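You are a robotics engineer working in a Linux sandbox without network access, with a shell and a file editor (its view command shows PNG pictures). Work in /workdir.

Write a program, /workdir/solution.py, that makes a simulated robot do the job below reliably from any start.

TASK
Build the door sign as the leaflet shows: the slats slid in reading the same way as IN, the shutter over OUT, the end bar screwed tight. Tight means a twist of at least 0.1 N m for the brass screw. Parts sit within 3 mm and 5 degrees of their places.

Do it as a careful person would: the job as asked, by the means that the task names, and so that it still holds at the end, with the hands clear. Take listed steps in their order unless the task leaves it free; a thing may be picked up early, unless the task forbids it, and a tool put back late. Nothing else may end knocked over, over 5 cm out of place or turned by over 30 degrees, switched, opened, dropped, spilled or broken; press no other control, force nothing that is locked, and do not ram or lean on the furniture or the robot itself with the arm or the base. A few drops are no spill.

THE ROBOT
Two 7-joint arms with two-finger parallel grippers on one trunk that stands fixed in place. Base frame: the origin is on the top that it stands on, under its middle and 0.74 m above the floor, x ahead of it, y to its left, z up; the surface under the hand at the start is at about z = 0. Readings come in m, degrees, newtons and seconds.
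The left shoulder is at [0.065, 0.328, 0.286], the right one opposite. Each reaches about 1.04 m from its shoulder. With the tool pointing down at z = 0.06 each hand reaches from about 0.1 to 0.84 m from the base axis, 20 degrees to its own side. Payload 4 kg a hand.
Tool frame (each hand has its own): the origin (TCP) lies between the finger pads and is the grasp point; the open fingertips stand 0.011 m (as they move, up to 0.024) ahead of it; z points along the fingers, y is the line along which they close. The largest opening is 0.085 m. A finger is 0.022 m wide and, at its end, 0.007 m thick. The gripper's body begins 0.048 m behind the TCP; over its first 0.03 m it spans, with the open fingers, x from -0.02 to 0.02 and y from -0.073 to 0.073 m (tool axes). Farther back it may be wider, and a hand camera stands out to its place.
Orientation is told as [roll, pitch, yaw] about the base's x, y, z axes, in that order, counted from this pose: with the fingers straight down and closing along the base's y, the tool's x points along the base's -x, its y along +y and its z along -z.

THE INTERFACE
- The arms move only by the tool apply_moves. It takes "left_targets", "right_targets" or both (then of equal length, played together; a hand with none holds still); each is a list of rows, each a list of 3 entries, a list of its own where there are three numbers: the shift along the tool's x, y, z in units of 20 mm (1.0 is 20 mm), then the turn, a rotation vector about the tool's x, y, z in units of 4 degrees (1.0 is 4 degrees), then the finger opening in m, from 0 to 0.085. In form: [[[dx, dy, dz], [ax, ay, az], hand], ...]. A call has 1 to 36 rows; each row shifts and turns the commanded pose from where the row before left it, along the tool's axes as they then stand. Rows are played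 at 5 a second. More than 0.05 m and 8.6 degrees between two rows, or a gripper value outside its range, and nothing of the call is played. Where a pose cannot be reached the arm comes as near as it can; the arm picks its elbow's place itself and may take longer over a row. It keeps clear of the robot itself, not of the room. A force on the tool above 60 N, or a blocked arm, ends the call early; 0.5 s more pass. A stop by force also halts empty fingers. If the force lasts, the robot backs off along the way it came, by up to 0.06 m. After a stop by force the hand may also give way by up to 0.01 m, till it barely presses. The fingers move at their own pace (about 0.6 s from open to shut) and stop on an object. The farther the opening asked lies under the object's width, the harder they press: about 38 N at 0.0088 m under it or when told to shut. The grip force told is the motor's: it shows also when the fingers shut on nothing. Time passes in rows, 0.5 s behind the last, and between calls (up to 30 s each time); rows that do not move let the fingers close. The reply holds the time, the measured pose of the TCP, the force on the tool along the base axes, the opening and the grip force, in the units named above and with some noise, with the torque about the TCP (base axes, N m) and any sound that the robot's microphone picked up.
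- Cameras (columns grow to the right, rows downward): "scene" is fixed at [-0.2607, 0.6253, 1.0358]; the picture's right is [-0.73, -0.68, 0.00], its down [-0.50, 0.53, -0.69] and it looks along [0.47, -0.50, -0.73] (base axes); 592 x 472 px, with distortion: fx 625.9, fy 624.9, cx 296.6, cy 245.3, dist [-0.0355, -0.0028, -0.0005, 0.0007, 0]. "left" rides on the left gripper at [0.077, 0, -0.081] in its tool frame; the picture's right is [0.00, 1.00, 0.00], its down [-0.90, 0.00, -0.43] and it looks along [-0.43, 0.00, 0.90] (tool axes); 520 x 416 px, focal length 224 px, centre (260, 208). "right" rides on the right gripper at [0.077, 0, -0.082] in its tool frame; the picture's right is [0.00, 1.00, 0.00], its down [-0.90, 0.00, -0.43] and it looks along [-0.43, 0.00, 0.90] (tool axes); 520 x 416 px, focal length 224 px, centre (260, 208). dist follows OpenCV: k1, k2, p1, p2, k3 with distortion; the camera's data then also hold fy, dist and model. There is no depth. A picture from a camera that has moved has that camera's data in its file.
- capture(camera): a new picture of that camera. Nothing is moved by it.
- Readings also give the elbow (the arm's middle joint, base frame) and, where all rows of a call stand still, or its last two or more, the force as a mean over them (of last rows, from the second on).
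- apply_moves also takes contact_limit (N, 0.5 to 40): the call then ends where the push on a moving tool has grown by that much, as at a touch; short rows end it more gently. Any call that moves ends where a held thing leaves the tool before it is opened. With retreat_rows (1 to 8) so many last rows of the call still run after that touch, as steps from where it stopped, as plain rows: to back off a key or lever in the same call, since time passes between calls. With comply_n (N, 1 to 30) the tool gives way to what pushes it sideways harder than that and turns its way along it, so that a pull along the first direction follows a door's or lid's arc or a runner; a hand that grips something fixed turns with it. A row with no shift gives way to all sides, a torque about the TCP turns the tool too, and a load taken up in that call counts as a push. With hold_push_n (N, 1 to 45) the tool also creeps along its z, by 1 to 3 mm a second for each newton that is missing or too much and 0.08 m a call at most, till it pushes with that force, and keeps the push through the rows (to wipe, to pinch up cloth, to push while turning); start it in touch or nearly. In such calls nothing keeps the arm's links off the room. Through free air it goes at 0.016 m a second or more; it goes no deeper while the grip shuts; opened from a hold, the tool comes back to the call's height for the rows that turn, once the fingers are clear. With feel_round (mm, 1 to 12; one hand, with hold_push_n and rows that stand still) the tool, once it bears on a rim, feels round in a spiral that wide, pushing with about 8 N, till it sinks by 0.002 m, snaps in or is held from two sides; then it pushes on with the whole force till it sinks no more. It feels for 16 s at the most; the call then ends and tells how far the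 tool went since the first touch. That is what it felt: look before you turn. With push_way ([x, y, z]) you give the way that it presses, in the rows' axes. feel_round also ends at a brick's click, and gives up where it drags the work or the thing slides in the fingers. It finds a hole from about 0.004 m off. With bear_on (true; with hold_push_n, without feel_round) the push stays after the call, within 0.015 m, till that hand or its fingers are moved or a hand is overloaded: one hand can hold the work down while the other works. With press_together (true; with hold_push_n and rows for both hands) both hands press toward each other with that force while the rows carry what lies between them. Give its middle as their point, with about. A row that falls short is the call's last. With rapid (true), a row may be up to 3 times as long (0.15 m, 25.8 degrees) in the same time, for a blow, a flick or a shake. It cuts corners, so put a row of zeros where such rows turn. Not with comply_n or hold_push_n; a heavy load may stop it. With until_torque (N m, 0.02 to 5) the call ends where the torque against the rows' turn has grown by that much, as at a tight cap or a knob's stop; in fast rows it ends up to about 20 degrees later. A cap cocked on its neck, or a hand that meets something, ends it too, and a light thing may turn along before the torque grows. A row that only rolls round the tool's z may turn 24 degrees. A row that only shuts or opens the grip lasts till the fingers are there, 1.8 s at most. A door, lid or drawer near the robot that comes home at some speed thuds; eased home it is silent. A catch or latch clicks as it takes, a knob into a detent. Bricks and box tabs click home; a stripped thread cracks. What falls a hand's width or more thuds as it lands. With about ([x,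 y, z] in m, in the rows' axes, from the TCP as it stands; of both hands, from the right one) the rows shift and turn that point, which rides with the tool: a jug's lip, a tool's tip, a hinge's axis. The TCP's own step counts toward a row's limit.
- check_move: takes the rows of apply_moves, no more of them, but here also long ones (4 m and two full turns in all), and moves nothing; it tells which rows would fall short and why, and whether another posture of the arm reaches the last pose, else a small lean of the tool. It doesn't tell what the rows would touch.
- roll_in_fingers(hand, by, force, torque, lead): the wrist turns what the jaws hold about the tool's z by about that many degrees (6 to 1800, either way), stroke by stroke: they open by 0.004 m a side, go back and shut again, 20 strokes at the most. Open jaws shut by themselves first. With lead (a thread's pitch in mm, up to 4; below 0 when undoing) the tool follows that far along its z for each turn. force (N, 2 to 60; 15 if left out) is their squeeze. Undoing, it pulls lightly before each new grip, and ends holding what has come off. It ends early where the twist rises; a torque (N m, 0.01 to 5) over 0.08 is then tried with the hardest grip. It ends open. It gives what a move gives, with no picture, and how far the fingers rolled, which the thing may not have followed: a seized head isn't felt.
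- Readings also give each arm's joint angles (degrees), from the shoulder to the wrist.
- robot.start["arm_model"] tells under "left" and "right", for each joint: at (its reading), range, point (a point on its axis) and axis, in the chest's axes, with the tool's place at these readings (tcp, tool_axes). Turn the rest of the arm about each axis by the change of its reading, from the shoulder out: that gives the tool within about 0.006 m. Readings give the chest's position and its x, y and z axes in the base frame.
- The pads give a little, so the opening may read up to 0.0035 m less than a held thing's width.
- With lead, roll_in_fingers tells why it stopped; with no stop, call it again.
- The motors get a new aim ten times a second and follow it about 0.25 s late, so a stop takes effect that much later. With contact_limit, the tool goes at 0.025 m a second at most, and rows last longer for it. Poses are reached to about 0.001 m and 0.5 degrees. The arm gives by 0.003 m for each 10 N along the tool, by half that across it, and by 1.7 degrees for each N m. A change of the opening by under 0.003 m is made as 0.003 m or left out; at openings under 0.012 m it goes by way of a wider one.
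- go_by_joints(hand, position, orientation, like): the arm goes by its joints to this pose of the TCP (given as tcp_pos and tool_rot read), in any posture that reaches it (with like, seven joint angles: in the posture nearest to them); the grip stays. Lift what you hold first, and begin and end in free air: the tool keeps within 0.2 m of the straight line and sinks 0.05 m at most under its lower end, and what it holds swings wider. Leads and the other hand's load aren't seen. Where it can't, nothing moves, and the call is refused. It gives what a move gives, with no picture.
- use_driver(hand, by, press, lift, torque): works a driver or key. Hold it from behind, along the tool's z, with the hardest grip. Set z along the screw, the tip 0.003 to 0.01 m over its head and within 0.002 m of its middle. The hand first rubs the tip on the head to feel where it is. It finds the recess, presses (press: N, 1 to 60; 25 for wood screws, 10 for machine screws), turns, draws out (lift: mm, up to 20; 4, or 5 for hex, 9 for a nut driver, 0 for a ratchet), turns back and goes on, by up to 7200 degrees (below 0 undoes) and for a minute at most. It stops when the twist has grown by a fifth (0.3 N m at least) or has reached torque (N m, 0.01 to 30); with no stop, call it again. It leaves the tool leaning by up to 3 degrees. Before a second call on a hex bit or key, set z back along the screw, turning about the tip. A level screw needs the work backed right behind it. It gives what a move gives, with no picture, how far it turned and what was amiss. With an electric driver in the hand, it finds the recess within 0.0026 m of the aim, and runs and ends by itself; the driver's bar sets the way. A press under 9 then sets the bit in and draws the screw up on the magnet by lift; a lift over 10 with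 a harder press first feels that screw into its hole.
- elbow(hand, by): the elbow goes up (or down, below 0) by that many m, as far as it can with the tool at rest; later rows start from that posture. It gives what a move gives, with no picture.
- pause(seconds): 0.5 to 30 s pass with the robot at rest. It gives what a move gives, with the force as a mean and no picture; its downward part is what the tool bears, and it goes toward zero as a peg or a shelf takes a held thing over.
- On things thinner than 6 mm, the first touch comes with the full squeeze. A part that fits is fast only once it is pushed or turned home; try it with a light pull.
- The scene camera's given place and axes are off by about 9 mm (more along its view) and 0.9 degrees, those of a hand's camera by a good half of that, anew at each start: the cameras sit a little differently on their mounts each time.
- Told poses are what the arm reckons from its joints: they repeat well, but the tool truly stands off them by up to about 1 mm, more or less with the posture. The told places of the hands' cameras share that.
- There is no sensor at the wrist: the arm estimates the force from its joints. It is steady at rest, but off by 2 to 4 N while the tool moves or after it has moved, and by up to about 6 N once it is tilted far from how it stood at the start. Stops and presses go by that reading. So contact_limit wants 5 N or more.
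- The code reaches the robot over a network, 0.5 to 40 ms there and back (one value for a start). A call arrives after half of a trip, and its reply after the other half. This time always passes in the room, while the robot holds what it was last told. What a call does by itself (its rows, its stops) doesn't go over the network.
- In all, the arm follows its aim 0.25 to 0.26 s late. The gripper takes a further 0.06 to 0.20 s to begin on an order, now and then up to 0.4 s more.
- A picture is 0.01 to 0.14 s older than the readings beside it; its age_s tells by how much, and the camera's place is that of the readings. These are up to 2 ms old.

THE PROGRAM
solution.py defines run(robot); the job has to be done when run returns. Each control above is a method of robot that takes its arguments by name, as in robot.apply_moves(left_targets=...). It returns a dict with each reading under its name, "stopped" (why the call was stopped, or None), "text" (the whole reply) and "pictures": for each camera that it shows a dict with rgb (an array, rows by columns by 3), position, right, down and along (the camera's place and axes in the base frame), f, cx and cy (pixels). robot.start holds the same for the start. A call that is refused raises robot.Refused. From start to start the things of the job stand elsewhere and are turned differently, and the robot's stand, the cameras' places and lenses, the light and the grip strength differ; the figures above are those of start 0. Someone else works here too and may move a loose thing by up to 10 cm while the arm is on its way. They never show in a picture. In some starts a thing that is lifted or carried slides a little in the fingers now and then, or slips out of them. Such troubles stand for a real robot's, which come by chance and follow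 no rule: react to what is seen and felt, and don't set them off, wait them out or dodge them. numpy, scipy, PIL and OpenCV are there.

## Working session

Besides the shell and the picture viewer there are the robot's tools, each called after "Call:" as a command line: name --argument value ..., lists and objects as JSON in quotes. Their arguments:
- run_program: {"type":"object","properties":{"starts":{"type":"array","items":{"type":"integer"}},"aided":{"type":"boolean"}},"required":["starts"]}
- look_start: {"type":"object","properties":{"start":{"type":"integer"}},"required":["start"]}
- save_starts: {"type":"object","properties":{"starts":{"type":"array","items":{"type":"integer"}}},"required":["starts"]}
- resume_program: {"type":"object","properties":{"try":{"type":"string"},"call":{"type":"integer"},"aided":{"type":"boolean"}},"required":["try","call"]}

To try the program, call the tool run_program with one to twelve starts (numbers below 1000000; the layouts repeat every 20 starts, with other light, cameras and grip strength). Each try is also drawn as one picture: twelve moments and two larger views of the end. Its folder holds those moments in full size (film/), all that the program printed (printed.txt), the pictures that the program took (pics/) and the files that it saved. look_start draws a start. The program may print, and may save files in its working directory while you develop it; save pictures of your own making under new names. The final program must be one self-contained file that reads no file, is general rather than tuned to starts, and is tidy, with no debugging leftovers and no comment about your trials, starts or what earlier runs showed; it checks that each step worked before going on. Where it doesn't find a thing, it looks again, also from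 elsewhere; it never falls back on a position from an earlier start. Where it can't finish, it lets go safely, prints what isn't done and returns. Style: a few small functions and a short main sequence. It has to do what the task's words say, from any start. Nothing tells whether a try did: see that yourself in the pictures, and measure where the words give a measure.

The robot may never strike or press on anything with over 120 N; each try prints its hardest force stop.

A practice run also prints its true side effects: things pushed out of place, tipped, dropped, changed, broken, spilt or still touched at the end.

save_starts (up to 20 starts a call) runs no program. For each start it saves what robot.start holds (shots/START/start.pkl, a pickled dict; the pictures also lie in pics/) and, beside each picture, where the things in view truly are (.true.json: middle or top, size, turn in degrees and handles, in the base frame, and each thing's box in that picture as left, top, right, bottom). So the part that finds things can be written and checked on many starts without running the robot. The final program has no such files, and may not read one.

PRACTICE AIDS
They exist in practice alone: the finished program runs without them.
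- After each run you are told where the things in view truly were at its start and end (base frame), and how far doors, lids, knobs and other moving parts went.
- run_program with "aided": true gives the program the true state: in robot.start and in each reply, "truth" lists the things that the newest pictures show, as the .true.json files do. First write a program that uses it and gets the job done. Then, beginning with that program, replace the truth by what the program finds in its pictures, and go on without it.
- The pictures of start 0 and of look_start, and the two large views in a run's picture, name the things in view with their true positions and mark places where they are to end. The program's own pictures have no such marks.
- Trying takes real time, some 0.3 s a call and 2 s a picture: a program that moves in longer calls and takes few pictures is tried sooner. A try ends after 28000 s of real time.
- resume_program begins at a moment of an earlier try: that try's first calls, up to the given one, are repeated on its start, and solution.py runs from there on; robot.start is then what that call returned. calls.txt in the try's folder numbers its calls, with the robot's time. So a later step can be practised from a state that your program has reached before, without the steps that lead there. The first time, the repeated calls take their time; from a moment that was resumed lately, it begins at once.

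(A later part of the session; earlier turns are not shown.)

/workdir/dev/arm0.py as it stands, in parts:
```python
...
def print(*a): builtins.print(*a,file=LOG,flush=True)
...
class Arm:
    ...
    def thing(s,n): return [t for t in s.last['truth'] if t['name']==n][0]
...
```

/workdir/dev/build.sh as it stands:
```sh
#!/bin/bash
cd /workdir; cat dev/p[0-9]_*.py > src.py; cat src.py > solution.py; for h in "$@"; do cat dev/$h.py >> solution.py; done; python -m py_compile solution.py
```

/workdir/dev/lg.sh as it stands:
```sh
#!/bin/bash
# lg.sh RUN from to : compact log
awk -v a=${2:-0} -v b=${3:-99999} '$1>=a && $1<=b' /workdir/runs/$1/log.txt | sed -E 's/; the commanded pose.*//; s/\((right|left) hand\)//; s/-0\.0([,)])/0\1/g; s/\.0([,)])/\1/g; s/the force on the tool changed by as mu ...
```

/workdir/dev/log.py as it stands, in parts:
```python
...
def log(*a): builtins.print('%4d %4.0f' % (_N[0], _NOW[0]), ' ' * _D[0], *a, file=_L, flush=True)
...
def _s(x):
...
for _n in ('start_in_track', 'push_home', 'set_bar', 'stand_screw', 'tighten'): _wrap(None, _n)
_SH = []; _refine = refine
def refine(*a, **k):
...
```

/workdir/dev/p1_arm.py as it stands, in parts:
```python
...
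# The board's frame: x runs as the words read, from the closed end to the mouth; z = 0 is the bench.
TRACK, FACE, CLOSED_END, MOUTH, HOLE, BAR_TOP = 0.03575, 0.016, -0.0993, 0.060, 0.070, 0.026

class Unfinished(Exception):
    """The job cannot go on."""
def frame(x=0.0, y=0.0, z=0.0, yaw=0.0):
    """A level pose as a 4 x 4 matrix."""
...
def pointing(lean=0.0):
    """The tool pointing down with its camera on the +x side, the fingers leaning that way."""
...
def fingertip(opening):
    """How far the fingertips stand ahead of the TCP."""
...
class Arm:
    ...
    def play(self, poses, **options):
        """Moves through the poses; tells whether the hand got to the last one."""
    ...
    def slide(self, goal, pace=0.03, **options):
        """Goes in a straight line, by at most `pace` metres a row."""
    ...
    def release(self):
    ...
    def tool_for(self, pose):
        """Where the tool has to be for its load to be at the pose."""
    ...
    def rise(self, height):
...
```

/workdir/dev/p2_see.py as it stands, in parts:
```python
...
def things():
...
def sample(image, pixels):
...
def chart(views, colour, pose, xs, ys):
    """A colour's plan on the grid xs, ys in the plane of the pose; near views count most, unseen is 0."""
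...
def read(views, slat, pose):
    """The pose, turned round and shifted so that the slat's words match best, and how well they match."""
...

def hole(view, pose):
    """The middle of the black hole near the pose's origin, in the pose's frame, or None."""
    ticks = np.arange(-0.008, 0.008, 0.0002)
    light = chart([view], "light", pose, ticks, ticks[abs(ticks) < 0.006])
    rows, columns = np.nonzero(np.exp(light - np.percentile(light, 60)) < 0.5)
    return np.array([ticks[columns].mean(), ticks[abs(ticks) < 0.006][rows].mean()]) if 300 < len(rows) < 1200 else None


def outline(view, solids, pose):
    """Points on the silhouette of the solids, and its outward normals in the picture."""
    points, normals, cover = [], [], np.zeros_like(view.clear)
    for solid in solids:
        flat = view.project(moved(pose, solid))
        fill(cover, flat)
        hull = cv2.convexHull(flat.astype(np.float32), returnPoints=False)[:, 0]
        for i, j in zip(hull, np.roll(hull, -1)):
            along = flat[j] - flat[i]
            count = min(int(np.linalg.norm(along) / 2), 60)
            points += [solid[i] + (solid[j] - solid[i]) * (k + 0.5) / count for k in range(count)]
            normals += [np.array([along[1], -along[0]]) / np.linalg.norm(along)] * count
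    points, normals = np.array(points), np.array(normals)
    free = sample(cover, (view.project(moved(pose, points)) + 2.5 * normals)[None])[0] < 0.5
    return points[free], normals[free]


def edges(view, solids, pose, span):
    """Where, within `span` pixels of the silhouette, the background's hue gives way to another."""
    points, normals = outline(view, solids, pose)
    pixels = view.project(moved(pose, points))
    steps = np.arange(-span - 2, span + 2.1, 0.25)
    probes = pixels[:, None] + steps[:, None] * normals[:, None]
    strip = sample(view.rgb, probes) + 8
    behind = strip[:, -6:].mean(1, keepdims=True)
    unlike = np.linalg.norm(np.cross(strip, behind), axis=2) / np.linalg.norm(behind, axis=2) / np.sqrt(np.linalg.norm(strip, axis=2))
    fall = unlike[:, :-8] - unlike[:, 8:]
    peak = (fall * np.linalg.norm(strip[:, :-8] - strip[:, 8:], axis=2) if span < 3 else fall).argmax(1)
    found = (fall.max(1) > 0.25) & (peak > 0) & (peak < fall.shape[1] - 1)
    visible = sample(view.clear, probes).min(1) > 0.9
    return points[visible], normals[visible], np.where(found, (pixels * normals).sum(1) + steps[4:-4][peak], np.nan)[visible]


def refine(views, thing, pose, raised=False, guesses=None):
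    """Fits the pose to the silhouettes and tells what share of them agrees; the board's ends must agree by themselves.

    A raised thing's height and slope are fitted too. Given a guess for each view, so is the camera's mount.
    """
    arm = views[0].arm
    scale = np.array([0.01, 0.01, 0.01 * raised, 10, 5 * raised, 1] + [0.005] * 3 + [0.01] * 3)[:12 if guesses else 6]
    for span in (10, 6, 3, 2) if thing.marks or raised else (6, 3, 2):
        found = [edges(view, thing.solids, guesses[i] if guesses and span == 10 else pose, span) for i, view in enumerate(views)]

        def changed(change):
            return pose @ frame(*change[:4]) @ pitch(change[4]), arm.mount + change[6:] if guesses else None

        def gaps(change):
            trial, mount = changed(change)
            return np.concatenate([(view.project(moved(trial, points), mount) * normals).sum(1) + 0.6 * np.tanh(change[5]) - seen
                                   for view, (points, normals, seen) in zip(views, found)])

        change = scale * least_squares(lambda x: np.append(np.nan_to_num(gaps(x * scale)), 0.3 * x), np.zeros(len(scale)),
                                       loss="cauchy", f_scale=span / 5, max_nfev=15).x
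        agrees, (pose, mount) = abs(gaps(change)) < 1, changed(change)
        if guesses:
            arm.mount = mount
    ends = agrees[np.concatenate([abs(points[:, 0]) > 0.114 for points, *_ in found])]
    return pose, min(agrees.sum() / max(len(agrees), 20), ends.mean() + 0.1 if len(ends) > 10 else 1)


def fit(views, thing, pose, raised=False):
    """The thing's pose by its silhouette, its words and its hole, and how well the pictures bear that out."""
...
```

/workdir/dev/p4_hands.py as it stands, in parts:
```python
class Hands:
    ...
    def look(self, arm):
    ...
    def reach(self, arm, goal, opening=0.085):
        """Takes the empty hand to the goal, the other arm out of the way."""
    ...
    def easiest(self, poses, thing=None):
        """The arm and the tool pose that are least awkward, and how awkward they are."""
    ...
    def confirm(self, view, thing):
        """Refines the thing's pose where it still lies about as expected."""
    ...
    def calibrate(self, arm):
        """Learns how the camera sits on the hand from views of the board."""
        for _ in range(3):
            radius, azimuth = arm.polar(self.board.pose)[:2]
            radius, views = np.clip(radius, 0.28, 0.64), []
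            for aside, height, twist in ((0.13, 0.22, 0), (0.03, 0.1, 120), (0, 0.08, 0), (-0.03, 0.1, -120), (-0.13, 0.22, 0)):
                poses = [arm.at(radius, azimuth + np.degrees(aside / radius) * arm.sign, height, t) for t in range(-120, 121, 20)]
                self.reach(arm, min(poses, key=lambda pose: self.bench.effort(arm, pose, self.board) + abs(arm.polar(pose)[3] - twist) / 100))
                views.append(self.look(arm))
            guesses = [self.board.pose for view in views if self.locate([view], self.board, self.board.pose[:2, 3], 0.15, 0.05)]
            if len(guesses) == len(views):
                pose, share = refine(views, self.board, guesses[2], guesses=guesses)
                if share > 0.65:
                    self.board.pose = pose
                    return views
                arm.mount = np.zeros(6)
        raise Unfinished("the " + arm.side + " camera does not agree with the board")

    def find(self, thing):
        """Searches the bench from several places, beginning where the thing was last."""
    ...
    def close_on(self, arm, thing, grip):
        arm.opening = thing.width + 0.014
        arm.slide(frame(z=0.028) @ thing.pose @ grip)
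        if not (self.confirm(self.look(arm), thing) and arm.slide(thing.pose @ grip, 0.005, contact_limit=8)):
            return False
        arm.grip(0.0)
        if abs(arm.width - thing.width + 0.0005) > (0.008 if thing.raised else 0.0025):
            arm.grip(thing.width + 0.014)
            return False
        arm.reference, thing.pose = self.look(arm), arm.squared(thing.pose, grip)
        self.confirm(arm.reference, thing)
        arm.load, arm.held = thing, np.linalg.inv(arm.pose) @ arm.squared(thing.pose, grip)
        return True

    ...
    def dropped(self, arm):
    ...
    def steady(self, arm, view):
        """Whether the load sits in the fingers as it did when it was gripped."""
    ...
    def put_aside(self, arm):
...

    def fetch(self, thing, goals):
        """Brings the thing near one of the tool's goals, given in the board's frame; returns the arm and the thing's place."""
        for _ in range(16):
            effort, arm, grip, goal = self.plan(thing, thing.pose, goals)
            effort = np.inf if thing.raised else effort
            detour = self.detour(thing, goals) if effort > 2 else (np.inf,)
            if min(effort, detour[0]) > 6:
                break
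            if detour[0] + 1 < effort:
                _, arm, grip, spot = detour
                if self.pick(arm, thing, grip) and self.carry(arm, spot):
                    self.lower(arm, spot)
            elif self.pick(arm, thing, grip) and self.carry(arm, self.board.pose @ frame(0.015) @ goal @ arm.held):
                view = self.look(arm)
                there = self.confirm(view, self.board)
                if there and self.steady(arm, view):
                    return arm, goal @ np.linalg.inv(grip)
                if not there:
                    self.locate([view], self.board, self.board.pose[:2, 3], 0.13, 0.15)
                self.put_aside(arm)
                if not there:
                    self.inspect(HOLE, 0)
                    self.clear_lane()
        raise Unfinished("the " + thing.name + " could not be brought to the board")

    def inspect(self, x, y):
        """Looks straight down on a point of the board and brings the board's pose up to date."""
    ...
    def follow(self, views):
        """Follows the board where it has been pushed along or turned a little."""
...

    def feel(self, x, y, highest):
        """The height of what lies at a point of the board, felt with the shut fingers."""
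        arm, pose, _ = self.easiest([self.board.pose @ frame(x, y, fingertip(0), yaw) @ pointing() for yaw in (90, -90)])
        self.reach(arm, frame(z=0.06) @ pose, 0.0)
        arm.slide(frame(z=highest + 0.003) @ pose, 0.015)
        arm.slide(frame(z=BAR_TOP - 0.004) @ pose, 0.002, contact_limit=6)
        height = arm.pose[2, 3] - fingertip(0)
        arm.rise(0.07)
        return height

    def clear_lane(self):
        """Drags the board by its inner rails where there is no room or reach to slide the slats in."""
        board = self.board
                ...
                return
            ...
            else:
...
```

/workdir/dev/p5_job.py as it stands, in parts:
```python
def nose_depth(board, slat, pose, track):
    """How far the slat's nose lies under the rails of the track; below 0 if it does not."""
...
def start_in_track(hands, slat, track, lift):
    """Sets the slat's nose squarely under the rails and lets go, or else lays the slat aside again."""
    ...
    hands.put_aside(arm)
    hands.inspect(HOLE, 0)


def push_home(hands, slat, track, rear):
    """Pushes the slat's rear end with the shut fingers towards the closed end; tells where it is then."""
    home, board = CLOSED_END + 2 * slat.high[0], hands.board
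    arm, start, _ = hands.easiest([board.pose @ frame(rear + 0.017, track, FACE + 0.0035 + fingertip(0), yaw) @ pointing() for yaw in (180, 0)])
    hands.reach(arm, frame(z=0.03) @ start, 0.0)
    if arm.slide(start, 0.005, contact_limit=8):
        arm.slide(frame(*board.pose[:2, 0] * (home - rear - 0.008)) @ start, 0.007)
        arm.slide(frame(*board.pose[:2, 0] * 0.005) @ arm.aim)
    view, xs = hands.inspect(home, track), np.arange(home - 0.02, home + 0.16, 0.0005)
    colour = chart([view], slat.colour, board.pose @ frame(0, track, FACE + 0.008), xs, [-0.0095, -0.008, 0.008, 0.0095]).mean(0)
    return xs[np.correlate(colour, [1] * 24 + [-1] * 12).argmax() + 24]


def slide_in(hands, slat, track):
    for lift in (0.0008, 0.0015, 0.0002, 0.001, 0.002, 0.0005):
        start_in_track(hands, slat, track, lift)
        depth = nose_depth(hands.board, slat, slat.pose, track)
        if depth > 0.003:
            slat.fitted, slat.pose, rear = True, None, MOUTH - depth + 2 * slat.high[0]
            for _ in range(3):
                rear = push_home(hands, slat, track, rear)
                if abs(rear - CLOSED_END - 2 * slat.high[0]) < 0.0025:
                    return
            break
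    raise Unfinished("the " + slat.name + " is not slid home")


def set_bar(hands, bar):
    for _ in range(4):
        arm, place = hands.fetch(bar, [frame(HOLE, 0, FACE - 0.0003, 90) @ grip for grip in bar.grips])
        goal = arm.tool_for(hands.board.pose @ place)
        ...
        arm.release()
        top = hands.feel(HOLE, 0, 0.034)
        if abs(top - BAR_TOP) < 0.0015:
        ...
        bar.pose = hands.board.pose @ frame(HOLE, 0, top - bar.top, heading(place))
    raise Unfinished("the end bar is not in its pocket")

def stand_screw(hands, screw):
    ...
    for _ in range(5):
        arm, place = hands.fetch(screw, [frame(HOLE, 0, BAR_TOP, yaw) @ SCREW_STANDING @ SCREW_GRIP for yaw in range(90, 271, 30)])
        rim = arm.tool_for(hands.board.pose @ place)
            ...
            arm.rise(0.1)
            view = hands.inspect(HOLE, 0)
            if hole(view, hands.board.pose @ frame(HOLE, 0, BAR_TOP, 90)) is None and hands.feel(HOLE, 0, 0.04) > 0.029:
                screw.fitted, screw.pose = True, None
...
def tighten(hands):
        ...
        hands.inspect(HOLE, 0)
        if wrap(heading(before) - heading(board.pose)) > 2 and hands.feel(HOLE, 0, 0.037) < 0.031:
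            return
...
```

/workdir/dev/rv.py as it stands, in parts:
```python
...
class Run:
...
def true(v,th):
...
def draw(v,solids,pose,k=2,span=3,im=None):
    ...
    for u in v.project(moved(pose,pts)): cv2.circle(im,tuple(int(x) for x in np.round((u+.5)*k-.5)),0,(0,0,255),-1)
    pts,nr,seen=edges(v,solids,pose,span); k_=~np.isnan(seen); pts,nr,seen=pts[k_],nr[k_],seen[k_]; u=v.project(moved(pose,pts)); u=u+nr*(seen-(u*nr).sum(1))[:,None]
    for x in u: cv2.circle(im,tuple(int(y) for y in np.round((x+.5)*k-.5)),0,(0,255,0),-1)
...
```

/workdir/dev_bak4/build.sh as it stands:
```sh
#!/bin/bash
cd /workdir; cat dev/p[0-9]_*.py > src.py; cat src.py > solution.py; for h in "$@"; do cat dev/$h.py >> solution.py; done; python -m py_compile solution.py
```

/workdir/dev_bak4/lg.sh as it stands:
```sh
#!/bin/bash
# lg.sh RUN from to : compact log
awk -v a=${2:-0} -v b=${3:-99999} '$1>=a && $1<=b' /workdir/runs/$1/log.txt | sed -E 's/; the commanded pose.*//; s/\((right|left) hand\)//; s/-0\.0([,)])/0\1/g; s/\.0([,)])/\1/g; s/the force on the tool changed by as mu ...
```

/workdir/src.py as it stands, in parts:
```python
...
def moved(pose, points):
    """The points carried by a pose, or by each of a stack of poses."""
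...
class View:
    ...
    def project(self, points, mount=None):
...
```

View /tmp/o.png

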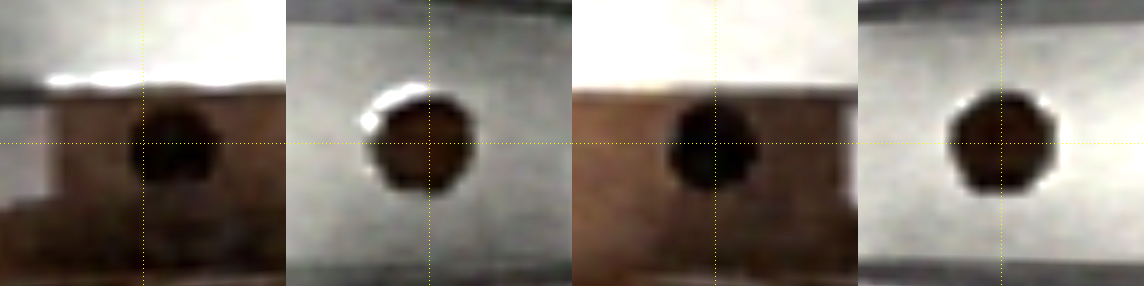

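```bash
cd /workdir; cat > dev/ed.py <<'E'
def sub(path, old, new, count=1):
    path='/workdir/dev/'+path; s=open(path).read(); assert old in s, (path, old[:60]); open(path,'w').write(s.replace(old,new,count))
def between(path, a, b, new):
    path='/workdir/dev/'+path; s=open(path).read(); i=s.index(a); j=s.index(b,i) if b else len(s); open(path,'w').write(s[:i]+new+s[j:])
P1,P2,P3,P4,P5='p1_arm.py','p2_see.py','p3_bench.py','p4_hands.py','p5_job.py'
E
cd dev; python3 - <<'E'
from ed import *
between(P2,"def hole(","def outline",'''def hole(view, pose):
    """The middle of the dark hole near the pose's origin, in the pose's frame, or None."""
    ticks = np.arange(-0.012, 0.012, 0.00015)
    dark = cv2.morphologyEx(chart([view], "light", pose, ticks, ticks), cv2.MORPH_BLACKHAT, cv2.getStructuringElement(cv2.MORPH_ELLIPSE, (61, 61)))
    dark = cv2.GaussianBlur(np.minimum(dark, 0.6), (0, 0), 12) * (np.hypot(*np.meshgrid(ticks, ticks)) < 0.005)
    _, depth, _, (column, row) = cv2.minMaxLoc(dark)
    return ticks[[column, row]] if depth > 0.25 and np.hypot(*ticks[[column, row]]) < 0.0047 else None


''')
sub(P2,"def edges(view, solids, pose, span):","def edges(view, thing, pose, span):")
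sub(P2,"    points, normals = outline(view, solids, pose)\n    pixels","    points, normals = outline(view, thing.solids, pose)\n    pixels")
sub(P2,"    visible = sample(view.clear, probes)","    if thing.marks:\n        found &= sample(view.colours[\"wood\"], probes)[:, -1] < 0.5\n    visible = sample(view.clear, probes)")
sub(P2,"edges(view, thing.solids, guesses","edges(view, thing, guesses")
sub('rv.py',"edges(v,solids,pose,span)","edges(v,types.SimpleNamespace(solids=solids,marks=()),pose,span)")
sub(P1,"TRACK, FACE, CLOSED_END, MOUTH, HOLE, BAR_TOP = 0.03575, 0.016, -0.0993, 0.060, 0.070, 0.026","TRACK, CLOSED_END, MOUTH, HOLE = 0.03575, -0.0993, 0.060, 0.070\nPOCKET_FLOOR, FACE, BAR_TOP = 0.0103, 0.016, 0.026")
sub(P4,"self.board.pose @ frame(0.015) @ goal @ arm.held","self.board.pose @ frame(0.02) @ goal @ arm.held")
sub(P4,"def fetch(self, thing, goals):\n        \"\"\"Brings the thing near one of the tool's goals, given in the board's frame; returns the arm and the thing's place.\"\"\"",
 "def fetch(self, thing, goals, hole_level=None):\n        \"\"\"Brings the thing near one of the tool's goals, given in the board's frame; returns the arm and the thing's place.\"\"\"")
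sub(P4,"""                    return arm, goal @ np.linalg.inv(grip)
""","""                    middle = hole(view, self.board.pose @ frame(HOLE, 0, hole_level)) if hole_level else None
                    self.board.pose = self.board.pose @ frame(*() if middle is None else middle)
                    return arm, goal @ np.linalg.inv(grip)
""")
sub(P4,"""        if not (self.confirm(self.look(arm), thing) and arm.slide(thing.pose @ grip, 0.005, contact_limit=8)):
            return False
""","""        if not (self.confirm(self.look(arm), thing) and (arm.slide(thing.pose @ grip, 0.005, contact_limit=8) or thing.raised)):
            return False
        if arm.stopped:
            arm.slide(frame(z=0.001) @ arm.aim)
""")
between(P4,"    def feel(","    def clear_lane",'''    def feel(self, highest, rub=False):
        """The height of what lies at the board's hole, felt with the shut fingers, which may rub it about if it stands proud."""
        arm, pose, _ = self.easiest([self.board.pose @ frame(HOLE, 0, fingertip(0), yaw) @ pointing() for yaw in (90, -90)])
        self.reach(arm, frame(z=0.05) @ pose, 0.0)
        arm.slide(frame(z=highest + 0.003) @ pose, 0.015)
        arm.slide(frame(z=BAR_TOP - 0.004) @ pose, 0.002, contact_limit=6)
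        height = arm.pose[2, 3] - fingertip(0)
        if rub and height > BAR_TOP + 0.0015:
            turns = np.arange(0, 4.1 * np.pi, np.pi / 6)
            spiral = (np.array([0.00018 * np.sin(turns), 0.0004 * np.cos(turns)]) * turns).T @ self.board.pose[:2, :2].T
            arm.play([frame(*shift, -0.0016) @ arm.aim for shift in spiral])
        arm.rise(0.07)
        return height

''')
between(P5,"    for _ in range(3):\n        if not arm.stopped:","def push_home",'''    if arm.stopped or sag[2] < -0.0016:
        return hands.put_aside(arm)
    inward = 0.006 + depth
    for _ in range(3):
        arm.slide(frame(*sag) @ arm.tool_for(board.pose @ frame(-inward) @ place), 0.004)
        if hands.dropped(arm):
            return
        view, pose = hands.look(arm), arm.pose @ arm.held
        if not (hands.follow([view]) and hands.steady(arm, view) and nose_depth(board, slat, pose, track) > 0.009):
            arm.slide(frame(z=-0.001) @ arm.aim)
            arm.slide(frame(*board.pose[:2, 0] * (depth + 0.015)) @ arm.aim, 0.004)
            if not hands.follow([hands.look(arm)]) or nose_depth(board, slat, arm.pose @ arm.held, track) < 0.003:
                hands.put_aside(arm)
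                hands.inspect(HOLE, 0)
                return
            break
        if abs(pose[:2, 0] @ board.pose[:2, 1]) < 0.025:
            break
        inward = 0.008 + nose_depth(board, slat, pose, track)
    slat.pose = arm.pose @ arm.held
    arm.release()
    arm.rise(0.06)


''')
between(P5,"def push_home","def set_bar",'''def push_home(hands, slat, track, rear):
    """Pushes the slat's rear end with the shut fingers towards the closed end; tells whether the bare track begins where it should."""
    home, board = CLOSED_END + 2 * slat.high[0], hands.board
    arm, start, _ = hands.easiest([board.pose @ frame(rear + 0.019, track, FACE + 0.0035 + fingertip(0), yaw) @ pointing() for yaw in (180, 0)])
    hands.reach(arm, frame(z=0.03) @ start, 0.0)
    if arm.slide(start, 0.005, contact_limit=8):
        arm.slide(frame(*board.pose[:2, 0] * (home - rear - 0.0105)) @ start, 0.007)
        arm.slide(frame(*board.pose[:2, 0] * 0.005) @ arm.aim)
    view, xs = hands.inspect(home, track), np.arange(home - 0.008, home + 0.008, 0.0005)
    plane = board.pose @ frame(0, track, FACE + 0.007)
    bare = sum(chart([view], colour, plane, xs, np.arange(-0.007, 0.0071, 0.001)).mean(0) for colour in ("wood", "green"))
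    return -0.003 < xs[(bare > 0.5).argmax()] - home < 0.0036


def slide_in(hands, slat, track):
    for lift in (0.0005, 0.0005, 0.001, 0.0, 0.001, 0.0005):
        start_in_track(hands, slat, track, lift)
        depth = nose_depth(hands.board, slat, slat.pose, track)
        if depth > 0.003:
            slat.fitted, slat.pose = True, None
            if any(push_home(hands, slat, track, MOUTH - depth + 2 * slat.high[0]) for _ in range(3)):
                return
            break
    raise Unfinished("the " + slat.name + " is not slid home")


''')
sub(P5,"for grip in bar.grips])","for grip in bar.grips], POCKET_FLOOR)")
between(P5,"        top = hands.feel(HOLE, 0, 0.034)","    raise Unfinished(\"the end bar",'''        if any(abs(hands.feel(0.034, rub=True) - BAR_TOP) < 0.0015 for _ in range(4)):
            bar.fitted, bar.pose = True, None
            return
        bar.pose = hands.board.pose @ place
        hands.find(bar)
''')
sub(P5,"for yaw in range(90, 271, 30)])","for yaw in range(90, 271, 30)], BAR_TOP)")
sub(P5,"""            view = hands.inspect(HOLE, 0)
            if hole(view, hands.board.pose @ frame(HOLE, 0, BAR_TOP, 90)) is None and hands.feel(HOLE, 0, 0.04) > 0.029:""","""            hands.inspect(HOLE, 0)
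            if 0.029 < hands.feel(0.04) < 0.037:""")
sub(P5,"hands.feel(HOLE, 0, 0.037)","hands.feel(0.037)")
sub('log.py',"_SH = []","""_hole = hole
def hole(v, p):
    r = _hole(v, p); log('hole', _s(v), None if r is None else _s(r * 1e3)); return r
_SH = []""")
E
cd ..; dev/build.sh log; python3 - <<'E'
import sys; sys.path.insert(0,'dev')
from rv import *
T=things(); np.set_printoptions(precision=2)
for name,n in (('024_start0',227),('023_start0',195)):
    R=Run(name); v=R[n]; B,s=refine([v],T[0],v.poses['board'])
    print(hole(v,B@frame(HOLE,0,.0103))*1e3, hole(v,v.tool@v.d['held']@frame(z=.016))*1e3, hole(v,B@frame(.1,0.03,.016)))
R=Run('023_start0')
for n in (187,189,192):
    v=R[n]; p,s=fit([v],T[4],true(v,T[4])); print(n,s,(np.linalg.inv(true(v,T[4]))@p)[:2,3]*1e3)
R=Run('024_start3'); v=R[61]
for dx in (0,-.036): print(refine([v],T[0],true(v,T[0])@frame(dx))[1])
E
python3 /tmp/t4.py | head -4
```

```text
[-0.75  3.3 ] [-0.45  0.45] [-0.  0.]
[-0.6 -0.6] [0. 0.] None
187 0.924812030075188 [0.14 0.79]
189 0.8775510204081632 [-0.09  1.05]
192 0.68 [-0.16  0.36]
0.794392523364486
0.1
('board', 'high') 24 share min 0.63 med 0.83 err mean [0.58 0.45 0.34] max [1.38 0.84 0.65]
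('board', 'low') 7 share min 0.82 med 0.88 err mean [0.4  0.38 0.17] max [0.57 0.9  0.41]
('end bar', 'high') 1 share min 0.92 med 0.92 err mean [0.09 0.79 0.21] max [0.09 0.79 0.21]
('end bar', 'low') 2 share min 0.68 med 0.79 err mean [0.14 0.7  0.18] max [0.25 1.04 0.19]
```

```bash
cd /workdir/dev; python3 - <<'E'
from ed import *
between(P2,"def hole(","def outline",'''def hole(view, pose):
    """The middle of the dark round hole near the pose's origin, in the pose's frame, or None."""
    ticks, turns = np.arange(-0.0045, 0.0046, 0.00015), np.arange(24) * np.pi / 12
    middles = np.array([(x, y, 0) for x in ticks for y in ticks])
    inside, outside = (sample(view.colours["light"], view.project(moved(pose, middles[:, None] + radius * np.c_[np.cos(turns), np.sin(turns), 0 * turns])))
                       for radius in (0.0023, 0.0043))
    contrast = np.sort(outside - inside, axis=1)[:, :16].mean(1)
    return middles[contrast > 0.8 * contrast.max(), :2].mean(0) if contrast.max() > 0.2 else None


''')
E
cd ..; dev/build.sh log; python3 - <<'E'
import sys; sys.path.insert(0,'dev')
from rv import *
T=things(); np.set_printoptions(precision=2)
for name,n in (('024_start0',227),('023_start0',195)):
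    R=Run(name); v=R[n]; B,s=refine([v],T[0],v.poses['board'])
    print(hole(v,B@frame(HOLE,0,.0103))*1e3, hole(v,v.tool@v.d['held']@frame(z=.016))*1e3, hole(v,B@frame(.1,0.03,.016)), hole(v,B@frame(.1,-0.03,.016)), hole(v,B@frame(.07,-0.02,.0103)))
R=Run('023_start0')
for n in (187,189,192):
    v=R[n]; p,s=fit([v],T[4],true(v,T[4])); print(n,s,(np.linalg.inv(true(v,T[4]))@p)[:2,3]*1e3)
for n in (249,265):
    v=R[n]; print(hole(v,v.poses['board']@frame(HOLE,0,.026)))
E
```

```text
[0.47 1.98] [-0.35  0.16] [-0.  0.] None None
[ 0.16 -0.14] [0.08 0.05] [-0. -0.] None None
187 0.924812030075188 [0.12 0.79]
189 0.8775510204081632 [-0.13  1.05]
192 0.68 [-0.17  0.36]
[-0.  0.]
None
```

Call:
run_program --starts '[0,3,8,11,15]' --aided true

```text
start 0: the program ran to its end; ended at 873 s after 357 calls; force stops 0; side effects: none; picture: runs/025_start0/film.png
truly, at the start (base frame, m): door sign board middle [0.21, 0.083, 0.012], turned -88.0 degrees; name slat middle [0.468, 0.16, 0.006], turned -90.0 degrees; hours slat middle [0.373, 0.062, 0.006], turned 118.0 degrees; shutter middle [0.34, -0.152, 0.011], turned 117.0 degrees; end bar middle [0.478, -0.025, 0.008], turned 7.0 degrees; brass screw middle [0.382, 0.208, 0.004], turned 147.0 degrees; screw holder middle [0.418, -0.135, 0.009], turned -90.0 degrees; leaflet middle [0.632, 0.07, 0.133], turned -90.0 degrees; cross screwdriver middle [0.218, 0.29, 0.015], turned -156.0 degrees; letter c middle [0.441, 0.401, 0.008], turned -104.0 degrees; mug middle [0.65, -0.31, 0.048], turned 130.0 degrees; letter e middle [0.433, 0.48, 0.008], turned -84.0 degrees; letter i middle [0.441, 0.56, 0.008], turned -110.0 degrees
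truly, at the end (base frame, m): door sign board middle [0.215, 0.101, 0.012], turned -89.0 degrees; name slat middle [0.25, 0.122, 0.022], turned -89.0 degrees; hours slat middle [0.215, 0.121, 0.022], turned -89.0 degrees; shutter middle [0.178, 0.161, 0.027], turned 91.0 degrees; end bar middle [0.216, 0.031, 0.018], turned -89.0 degrees; brass screw middle [0.216, 0.031, 0.017], turned 132.0 degrees; cross screwdriver middle [0.218, 0.29, 0.015], turned -156.0 degrees; name board middle [0.298, 0.68, 0.013], turned -90.0 degrees; letter e middle [0.433, 0.48, 0.008], turned -84.0 degrees; letter i middle [0.441, 0.56, 0.008], turned -110.0 degrees; letter a middle [0.433, 0.64, 0.008], turned -80.0 degrees; letter c middle [0.441, 0.401, 0.008], turned -104.0 degrees
Stopped: the screw does not get tight. Not done: tighten the screw

start 3: the program ran to its end; ended at 869 s after 344 calls; force stops 0; side effects: none; picture: runs/025_start3/film.png
truly, at the start (base frame, m): door sign board middle [0.171, 0.112, 0.012], turned -99.0 degrees; name slat middle [0.422, 0.196, 0.006], turned -89.0 degrees; hours slat middle [0.323, 0.123, 0.006], turned -89.0 degrees; shutter middle [0.401, -0.046, 0.011], turned 158.0 degrees; end bar middle [0.282, -0.24, 0.008], turned -100.0 degrees; brass screw middle [0.324, -0.079, 0.004], turned -169.0 degrees; leaflet middle [0.57, 0.134, 0.133], turned -92.0 degrees; letter c middle [0.391, 0.401, 0.008], turned -104.0 degrees; letter e middle [0.383, 0.48, 0.008], turned -84.0 degrees; screw holder middle [0.368, -0.135, 0.009], turned -90.0 degrees; cross screwdriver middle [0.227, 0.342, 0.015], turned 176.0 degrees; insulating tape middle [0.61, 0.51, 0.01], turned 90.0 degrees; letter i middle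 [0.391, 0.56, 0.008], turned -110.0 degrees; mug middle [0.6, -0.31, 0.048], turned 130.0 degrees; letter a middle [0.383, 0.64, 0.008], turned -80.0 degrees
truly, at the end (base frame, m): door sign board middle [0.177, 0.146, 0.012], turned -101.0 degrees; name slat middle [0.216, 0.158, 0.022], turned -101.0 degrees; hours slat middle [0.18, 0.164, 0.022], turned -101.0 degrees; shutter middle [0.153, 0.211, 0.027], turned 79.0 degrees; end bar middle [0.163, 0.077, 0.018], turned -101.0 degrees; brass screw middle [0.163, 0.077, 0.017], turned 174.0 degrees; cross screwdriver middle [0.227, 0.342, 0.015], turned 176.0 degrees; name board middle [0.248, 0.68, 0.013], turned -90.0 degrees; letter c middle [0.391, 0.401, 0.008], turned -104.0 degrees
Stopped: the screw does not get tight. Not done: tighten the screw

start 8: the program ran to its end; ended at 841 s after 355 calls; force stops 0; side effects: none; picture: runs/025_start8/film.png
truly, at the start (base frame, m): door sign board middle [0.237, 0.114, 0.012], turned -44.0 degrees; name slat middle [0.489, 0.055, 0.006], turned 87.0 degrees; hours slat middle [0.431, 0.213, 0.006], turned -93.0 degrees; shutter middle [0.178, -0.135, 0.011], turned 107.0 degrees; end bar middle [0.327, -0.24, 0.008], turned -143.0 degrees; brass screw middle [0.404, -0.043, 0.004], turned -77.0 degrees; leaflet middle [0.635, 0.096, 0.133], turned -90.0 degrees; letter c middle [0.441, 0.401, 0.008], turned -104.0 degrees; screw holder middle [0.418, -0.135, 0.009], turned -90.0 degrees; cross screwdriver middle [0.268, 0.346, 0.015], turned -145.0 degrees; letter e middle [0.433, 0.48, 0.008], turned -84.0 degrees; letter i middle [0.441, 0.56, 0.008], turned -110.0 degrees; insulating tape middle [0.66, 0.51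, 0.01], turned 90.0 degrees; mug middle [0.65, -0.31, 0.048], turned 130.0 degrees
truly, at the end (base frame, m): door sign board middle [0.187, 0.088, 0.012], turned -30.0 degrees; name slat middle [0.188, 0.13, 0.022], turned -30.0 degrees; hours slat middle [0.17, 0.098, 0.021], turned -30.0 degrees; shutter middle [0.117, 0.088, 0.027], turned -30.0 degrees; end bar middle [0.247, 0.053, 0.018], turned 150.0 degrees; brass screw middle [0.247, 0.053, 0.017], turned 71.0 degrees; cross screwdriver middle [0.268, 0.346, 0.015], turned -145.0 degrees; name board middle [0.298, 0.68, 0.013], turned -90.0 degrees; letter e middle [0.433, 0.48, 0.008], turned -84.0 degrees; letter c middle [0.441, 0.401, 0.008], turned -104.0 degrees
Stopped: the screw does not get tight. Not done: tighten the screw

start 11: the program ran to its end; ended at 893 s after 421 calls; force stops 0; side effects: none; picture: runs/025_start11/film.png
truly, at the start (base frame, m): door sign board middle [0.243, 0.131, 0.012], turned -104.0 degrees; name slat middle [0.462, 0.129, 0.006], turned -86.0 degrees; hours slat middle [0.373, 0.165, 0.006], turned -99.0 degrees; shutter middle [0.307, -0.108, 0.011], turned -82.0 degrees; end bar middle [0.335, -0.227, 0.008], turned 145.0 degrees; brass screw middle [0.543, -0.194, 0.004], turned 66.0 degrees; cross screwdriver middle [0.381, 0.303, 0.015], turned 178.0 degrees; screw holder middle [0.418, -0.135, 0.009], turned -90.0 degrees; letter c middle [0.441, 0.401, 0.008], turned -104.0 degrees; leaflet middle [0.623, 0.075, 0.133], turned -92.0 degrees; letter e middle [0.433, 0.48, 0.008], turned -84.0 degrees; letter i middle [0.441, 0.56, 0.008], turned -110.0 degrees; mug middle [0.65, -0.31, 0.048], turned 130.0 degrees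; insulating tape middle [0.66, 0.51, 0.01], turned 90.0 degrees
truly, at the end (base frame, m): door sign board middle [0.186, 0.182, 0.012], turned -105.0 degrees; name slat middle [0.226, 0.192, 0.022], turned -105.0 degrees; hours slat middle [0.191, 0.201, 0.021], turned -105.0 degrees; shutter middle [0.168, 0.25, 0.027], turned -106.0 degrees; end bar middle [0.168, 0.115, 0.018], turned 75.0 degrees; brass screw middle [0.168, 0.115, 0.017], turned 29.0 degrees; name board middle [0.298, 0.68, 0.013], turned -90.0 degrees; cross screwdriver middle [0.381, 0.303, 0.015], turned 178.0 degrees
Stopped: the screw does not get tight. Not done: tighten the screw

start 15: the program ran to its end; ended at 951 s after 399 calls; force stops 0; side effects: none; picture: runs/025_start15/film.png
truly, at the start (base frame, m): door sign board middle [0.224, 0.078, 0.012], turned 8.0 degrees; name slat middle [0.478, 0.155, 0.006], turned -92.0 degrees; hours slat middle [0.41, 0.179, 0.006], turned -85.0 degrees; shutter middle [0.2, -0.055, 0.011], turned 170.0 degrees; end bar middle [0.245, -0.205, 0.008], turned 25.0 degrees; brass screw middle [0.317, -0.045, 0.004], turned 71.0 degrees; letter c middle [0.441, 0.401, 0.008], turned -104.0 degrees; leaflet middle [0.621, 0.033, 0.133], turned -89.0 degrees; screw holder middle [0.418, -0.135, 0.009], turned -90.0 degrees; letter e middle [0.433, 0.48, 0.008], turned -84.0 degrees; cross screwdriver middle [0.271, 0.269, 0.015], turned -155.0 degrees; insulating tape middle [0.66, 0.51, 0.01], turned 90.0 degrees; letter i middle [0.441, 0.56, 0.008], turned -110.0 degrees; mug middle [0.65, -0.31, 0.048], turned 130.0 degrees; letter a middle [0.433, 0.64, 0.008], turned -80.0 degrees
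truly, at the end (base frame, m): door sign board middle [0.206, 0.075, 0.012], turned 7.0 degrees; name slat middle [0.181, 0.109, 0.022], turned 7.0 degrees; hours slat middle [0.186, 0.073, 0.022], turned 7.0 degrees; shutter middle [0.15, 0.033, 0.027], turned -173.0 degrees; end bar middle [0.275, 0.084, 0.018], turned 7.0 degrees; brass screw middle [0.275, 0.084, 0.017], turned 69.0 degrees; name board middle [0.298, 0.68, 0.013], turned -90.0 degrees; cross screwdriver middle [0.271, 0.269, 0.015], turned -155.0 degrees; letter e middle [0.433, 0.48, 0.008], turned -84.0 degrees; letter c middle [0.441, 0.401, 0.008], turned -104.0 degrees
Stopped: the screw does not get tight. Not done: tighten the screw
```

```bash
cd /workdir; cp -r dev dev_bak5; for s in 0 8; do n=$(grep -m1 tighten runs/025_start$s/log.txt | awk '{print $1}'); echo "== $s $n"; W=330 dev/lg.sh 025_start$s $((n-16)) $((n+36)) | grep -vE "route|follow" | sed "s/{'hand.*lead': 0.01}//; s/na(.*en/en/"; done
```

```text
== 0 279
265 503 ! l wanted (225.5,19.8,53.6,1.3 p-32) at (224.9,19.2,60.7,1.3 p-32) w10.4 stopped in row 6 : TOUCH
268 507 ! l wanted (221.4,23.7,53.6,1.3 p-32) at (221.3,23.5,60.9,1.2 p-32) w10.4 stopped in row 5 : TOUCH
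275 515 inspect 0.07 0 -> v275 en(70,0.8,18,90) sc(70,0.8,22,16)
275 515 feel 0.04
278 520 ! l wanted (209.7,21.1,46,1.5) at (210.3,21.6,58.8,1.7) w0.0 stopped in row 7 : TOUCH
279 520 feel -> 0.03478 
279 520 tighten 
282 525 confirm v282 board OK s0.88 (208.5,94.1,0,-88.7) true(3.1,0.5,12,-0.3) tilt0
284 529 ! l wanted (210,24.1,47.1,-88.7) at (210,24.1,50.4,-88.8) w22.0 stopped in row 7 : TOUCH
289 601 roll  the twist at the wrist rose to the torque asked for 526.0 ['fingers rolled: 526.0']
292 605 inspect 0.07 0 -> v292 en(70.1,0.6,18,90) sc(70.1,0.6,21,168)
294 609 confirm v294 board OK s0.86 (212.2,94.1,0,-87.9) true(3.1,0.7,12,-0.1) tilt0
296 613 ! l wanted (214.8,24.1,47.1,-87.9) at (214.8,24.3,50.7,-88) w21.5 stopped in row 7 : TOUCH
301 683 roll  None 556.0 ['fingers rolled: 556.0']
302 747 roll  None 681.0 ['fingers rolled: 681.0']
303 769 roll  the twist at the wrist rose to the torque asked for 43.0 ['fingers rolled: 43.0']
306 775 inspect 0.07 0 -> v306 en(71,-0.2,18,90) sc(70,-0.2,17,-134)
308 779 confirm v308 board OK s0.85 (214.9,97.6,0,-88.5) true(2.6,1.1,12,-0.5) tilt0
310 783 ! l wanted (216.7,27.6,47.1,-88.5) at (216.3,27.7,50.2,-88.5) w22.3 stopped in row 9 : TOUCH
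315 792 roll  the grip shut on nothing 0.0 ['fingers rolled: 0.0']
== 8 278
263 485 carry OK 
264 485 confirm v264 board OK s0.78 (193.2,84.6,0,-29.8) true(0.3,-2.8,12,-0.2) tilt0
264 485 steady L v264 OK [23.8,23.6][[-0.25, 0.57], [0, 0.63], [-3, 0.38], [-1, 0.51], [-0.75, 0.78]] true(9.5,-0.1,4.6,-27.0 p47) tilt 32
264 485 hole v264 None
264 485 fetch -> [L,(70,5.1,49.3,-90.0 p-82)] 
267 489 ! l wanted (245.1,34.3,55.9,-119.8 p-32) at (245.2,34.3,63.7,-119.7 p-32) w10.4 stopped in row 5 : TOUCH
274 497 inspect 0.07 0 -> v274 en(69.5,-0.3,18,-90) sc(70.3,0.2,22,-105)
274 497 feel 0.04
277 501 ! l wanted (253.1,47.1,46,-120) at (252.8,47,59.2,-120) w0.0 stopped in row 7 : TOUCH
278 502 feel -> 0.03518 
278 502 tighten 
281 506 confirm v281 board OK s0.81 (189.5,83.3,0,-29.8) true(2.8,0.1,12,-0.2) tilt0
283 510 ! l wanted (250.2,48.5,47.1,-29.8) at (250.5,48.5,50.6,-29.8) w21.9 stopped in row 7 : TOUCH
288 577 roll  the twist at the wrist rose to the torque asked for 563.0 ['fingers rolled: 563.0']
291 582 inspect 0.07 0 -> v291 en(69.6,-1.3,18,-90) sc(70,0,21,-2)
293 586 confirm v293 board OK s0.86 (186.2,83.9,0,-31.2) true(2.8,0.6,12,0.2) tilt0
295 589 ! l wanted (246.1,47.7,47.1,-31.2) at (245.6,47.1,50.8,-31.1) w21.9 stopped in row 7 : TOUCH
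300 660 roll  None 1020.0 ['fingers rolled: 1020.0']
301 699 roll  the twist at the wrist rose to the torque asked for 278.0 ['fingers rolled: 278.0']
304 703 inspect 0.07 0 -> v304 en(70,0,18,-90) sc(70,0,17,108)
306 706 confirm v306 board OK s0.82 (185.9,85.2,0,-31.5) true(2.4,0.1,12,0.5) tilt0
308 710 ! l wanted (245.6,48.7,47.1,-31.5) at (245.2,48.9,51,-31.9) w21.9 stopped in row 7 : TOUCH
313 718 roll  the grip shut on nothing 0.0 ['fingers rolled: 0.0']
```

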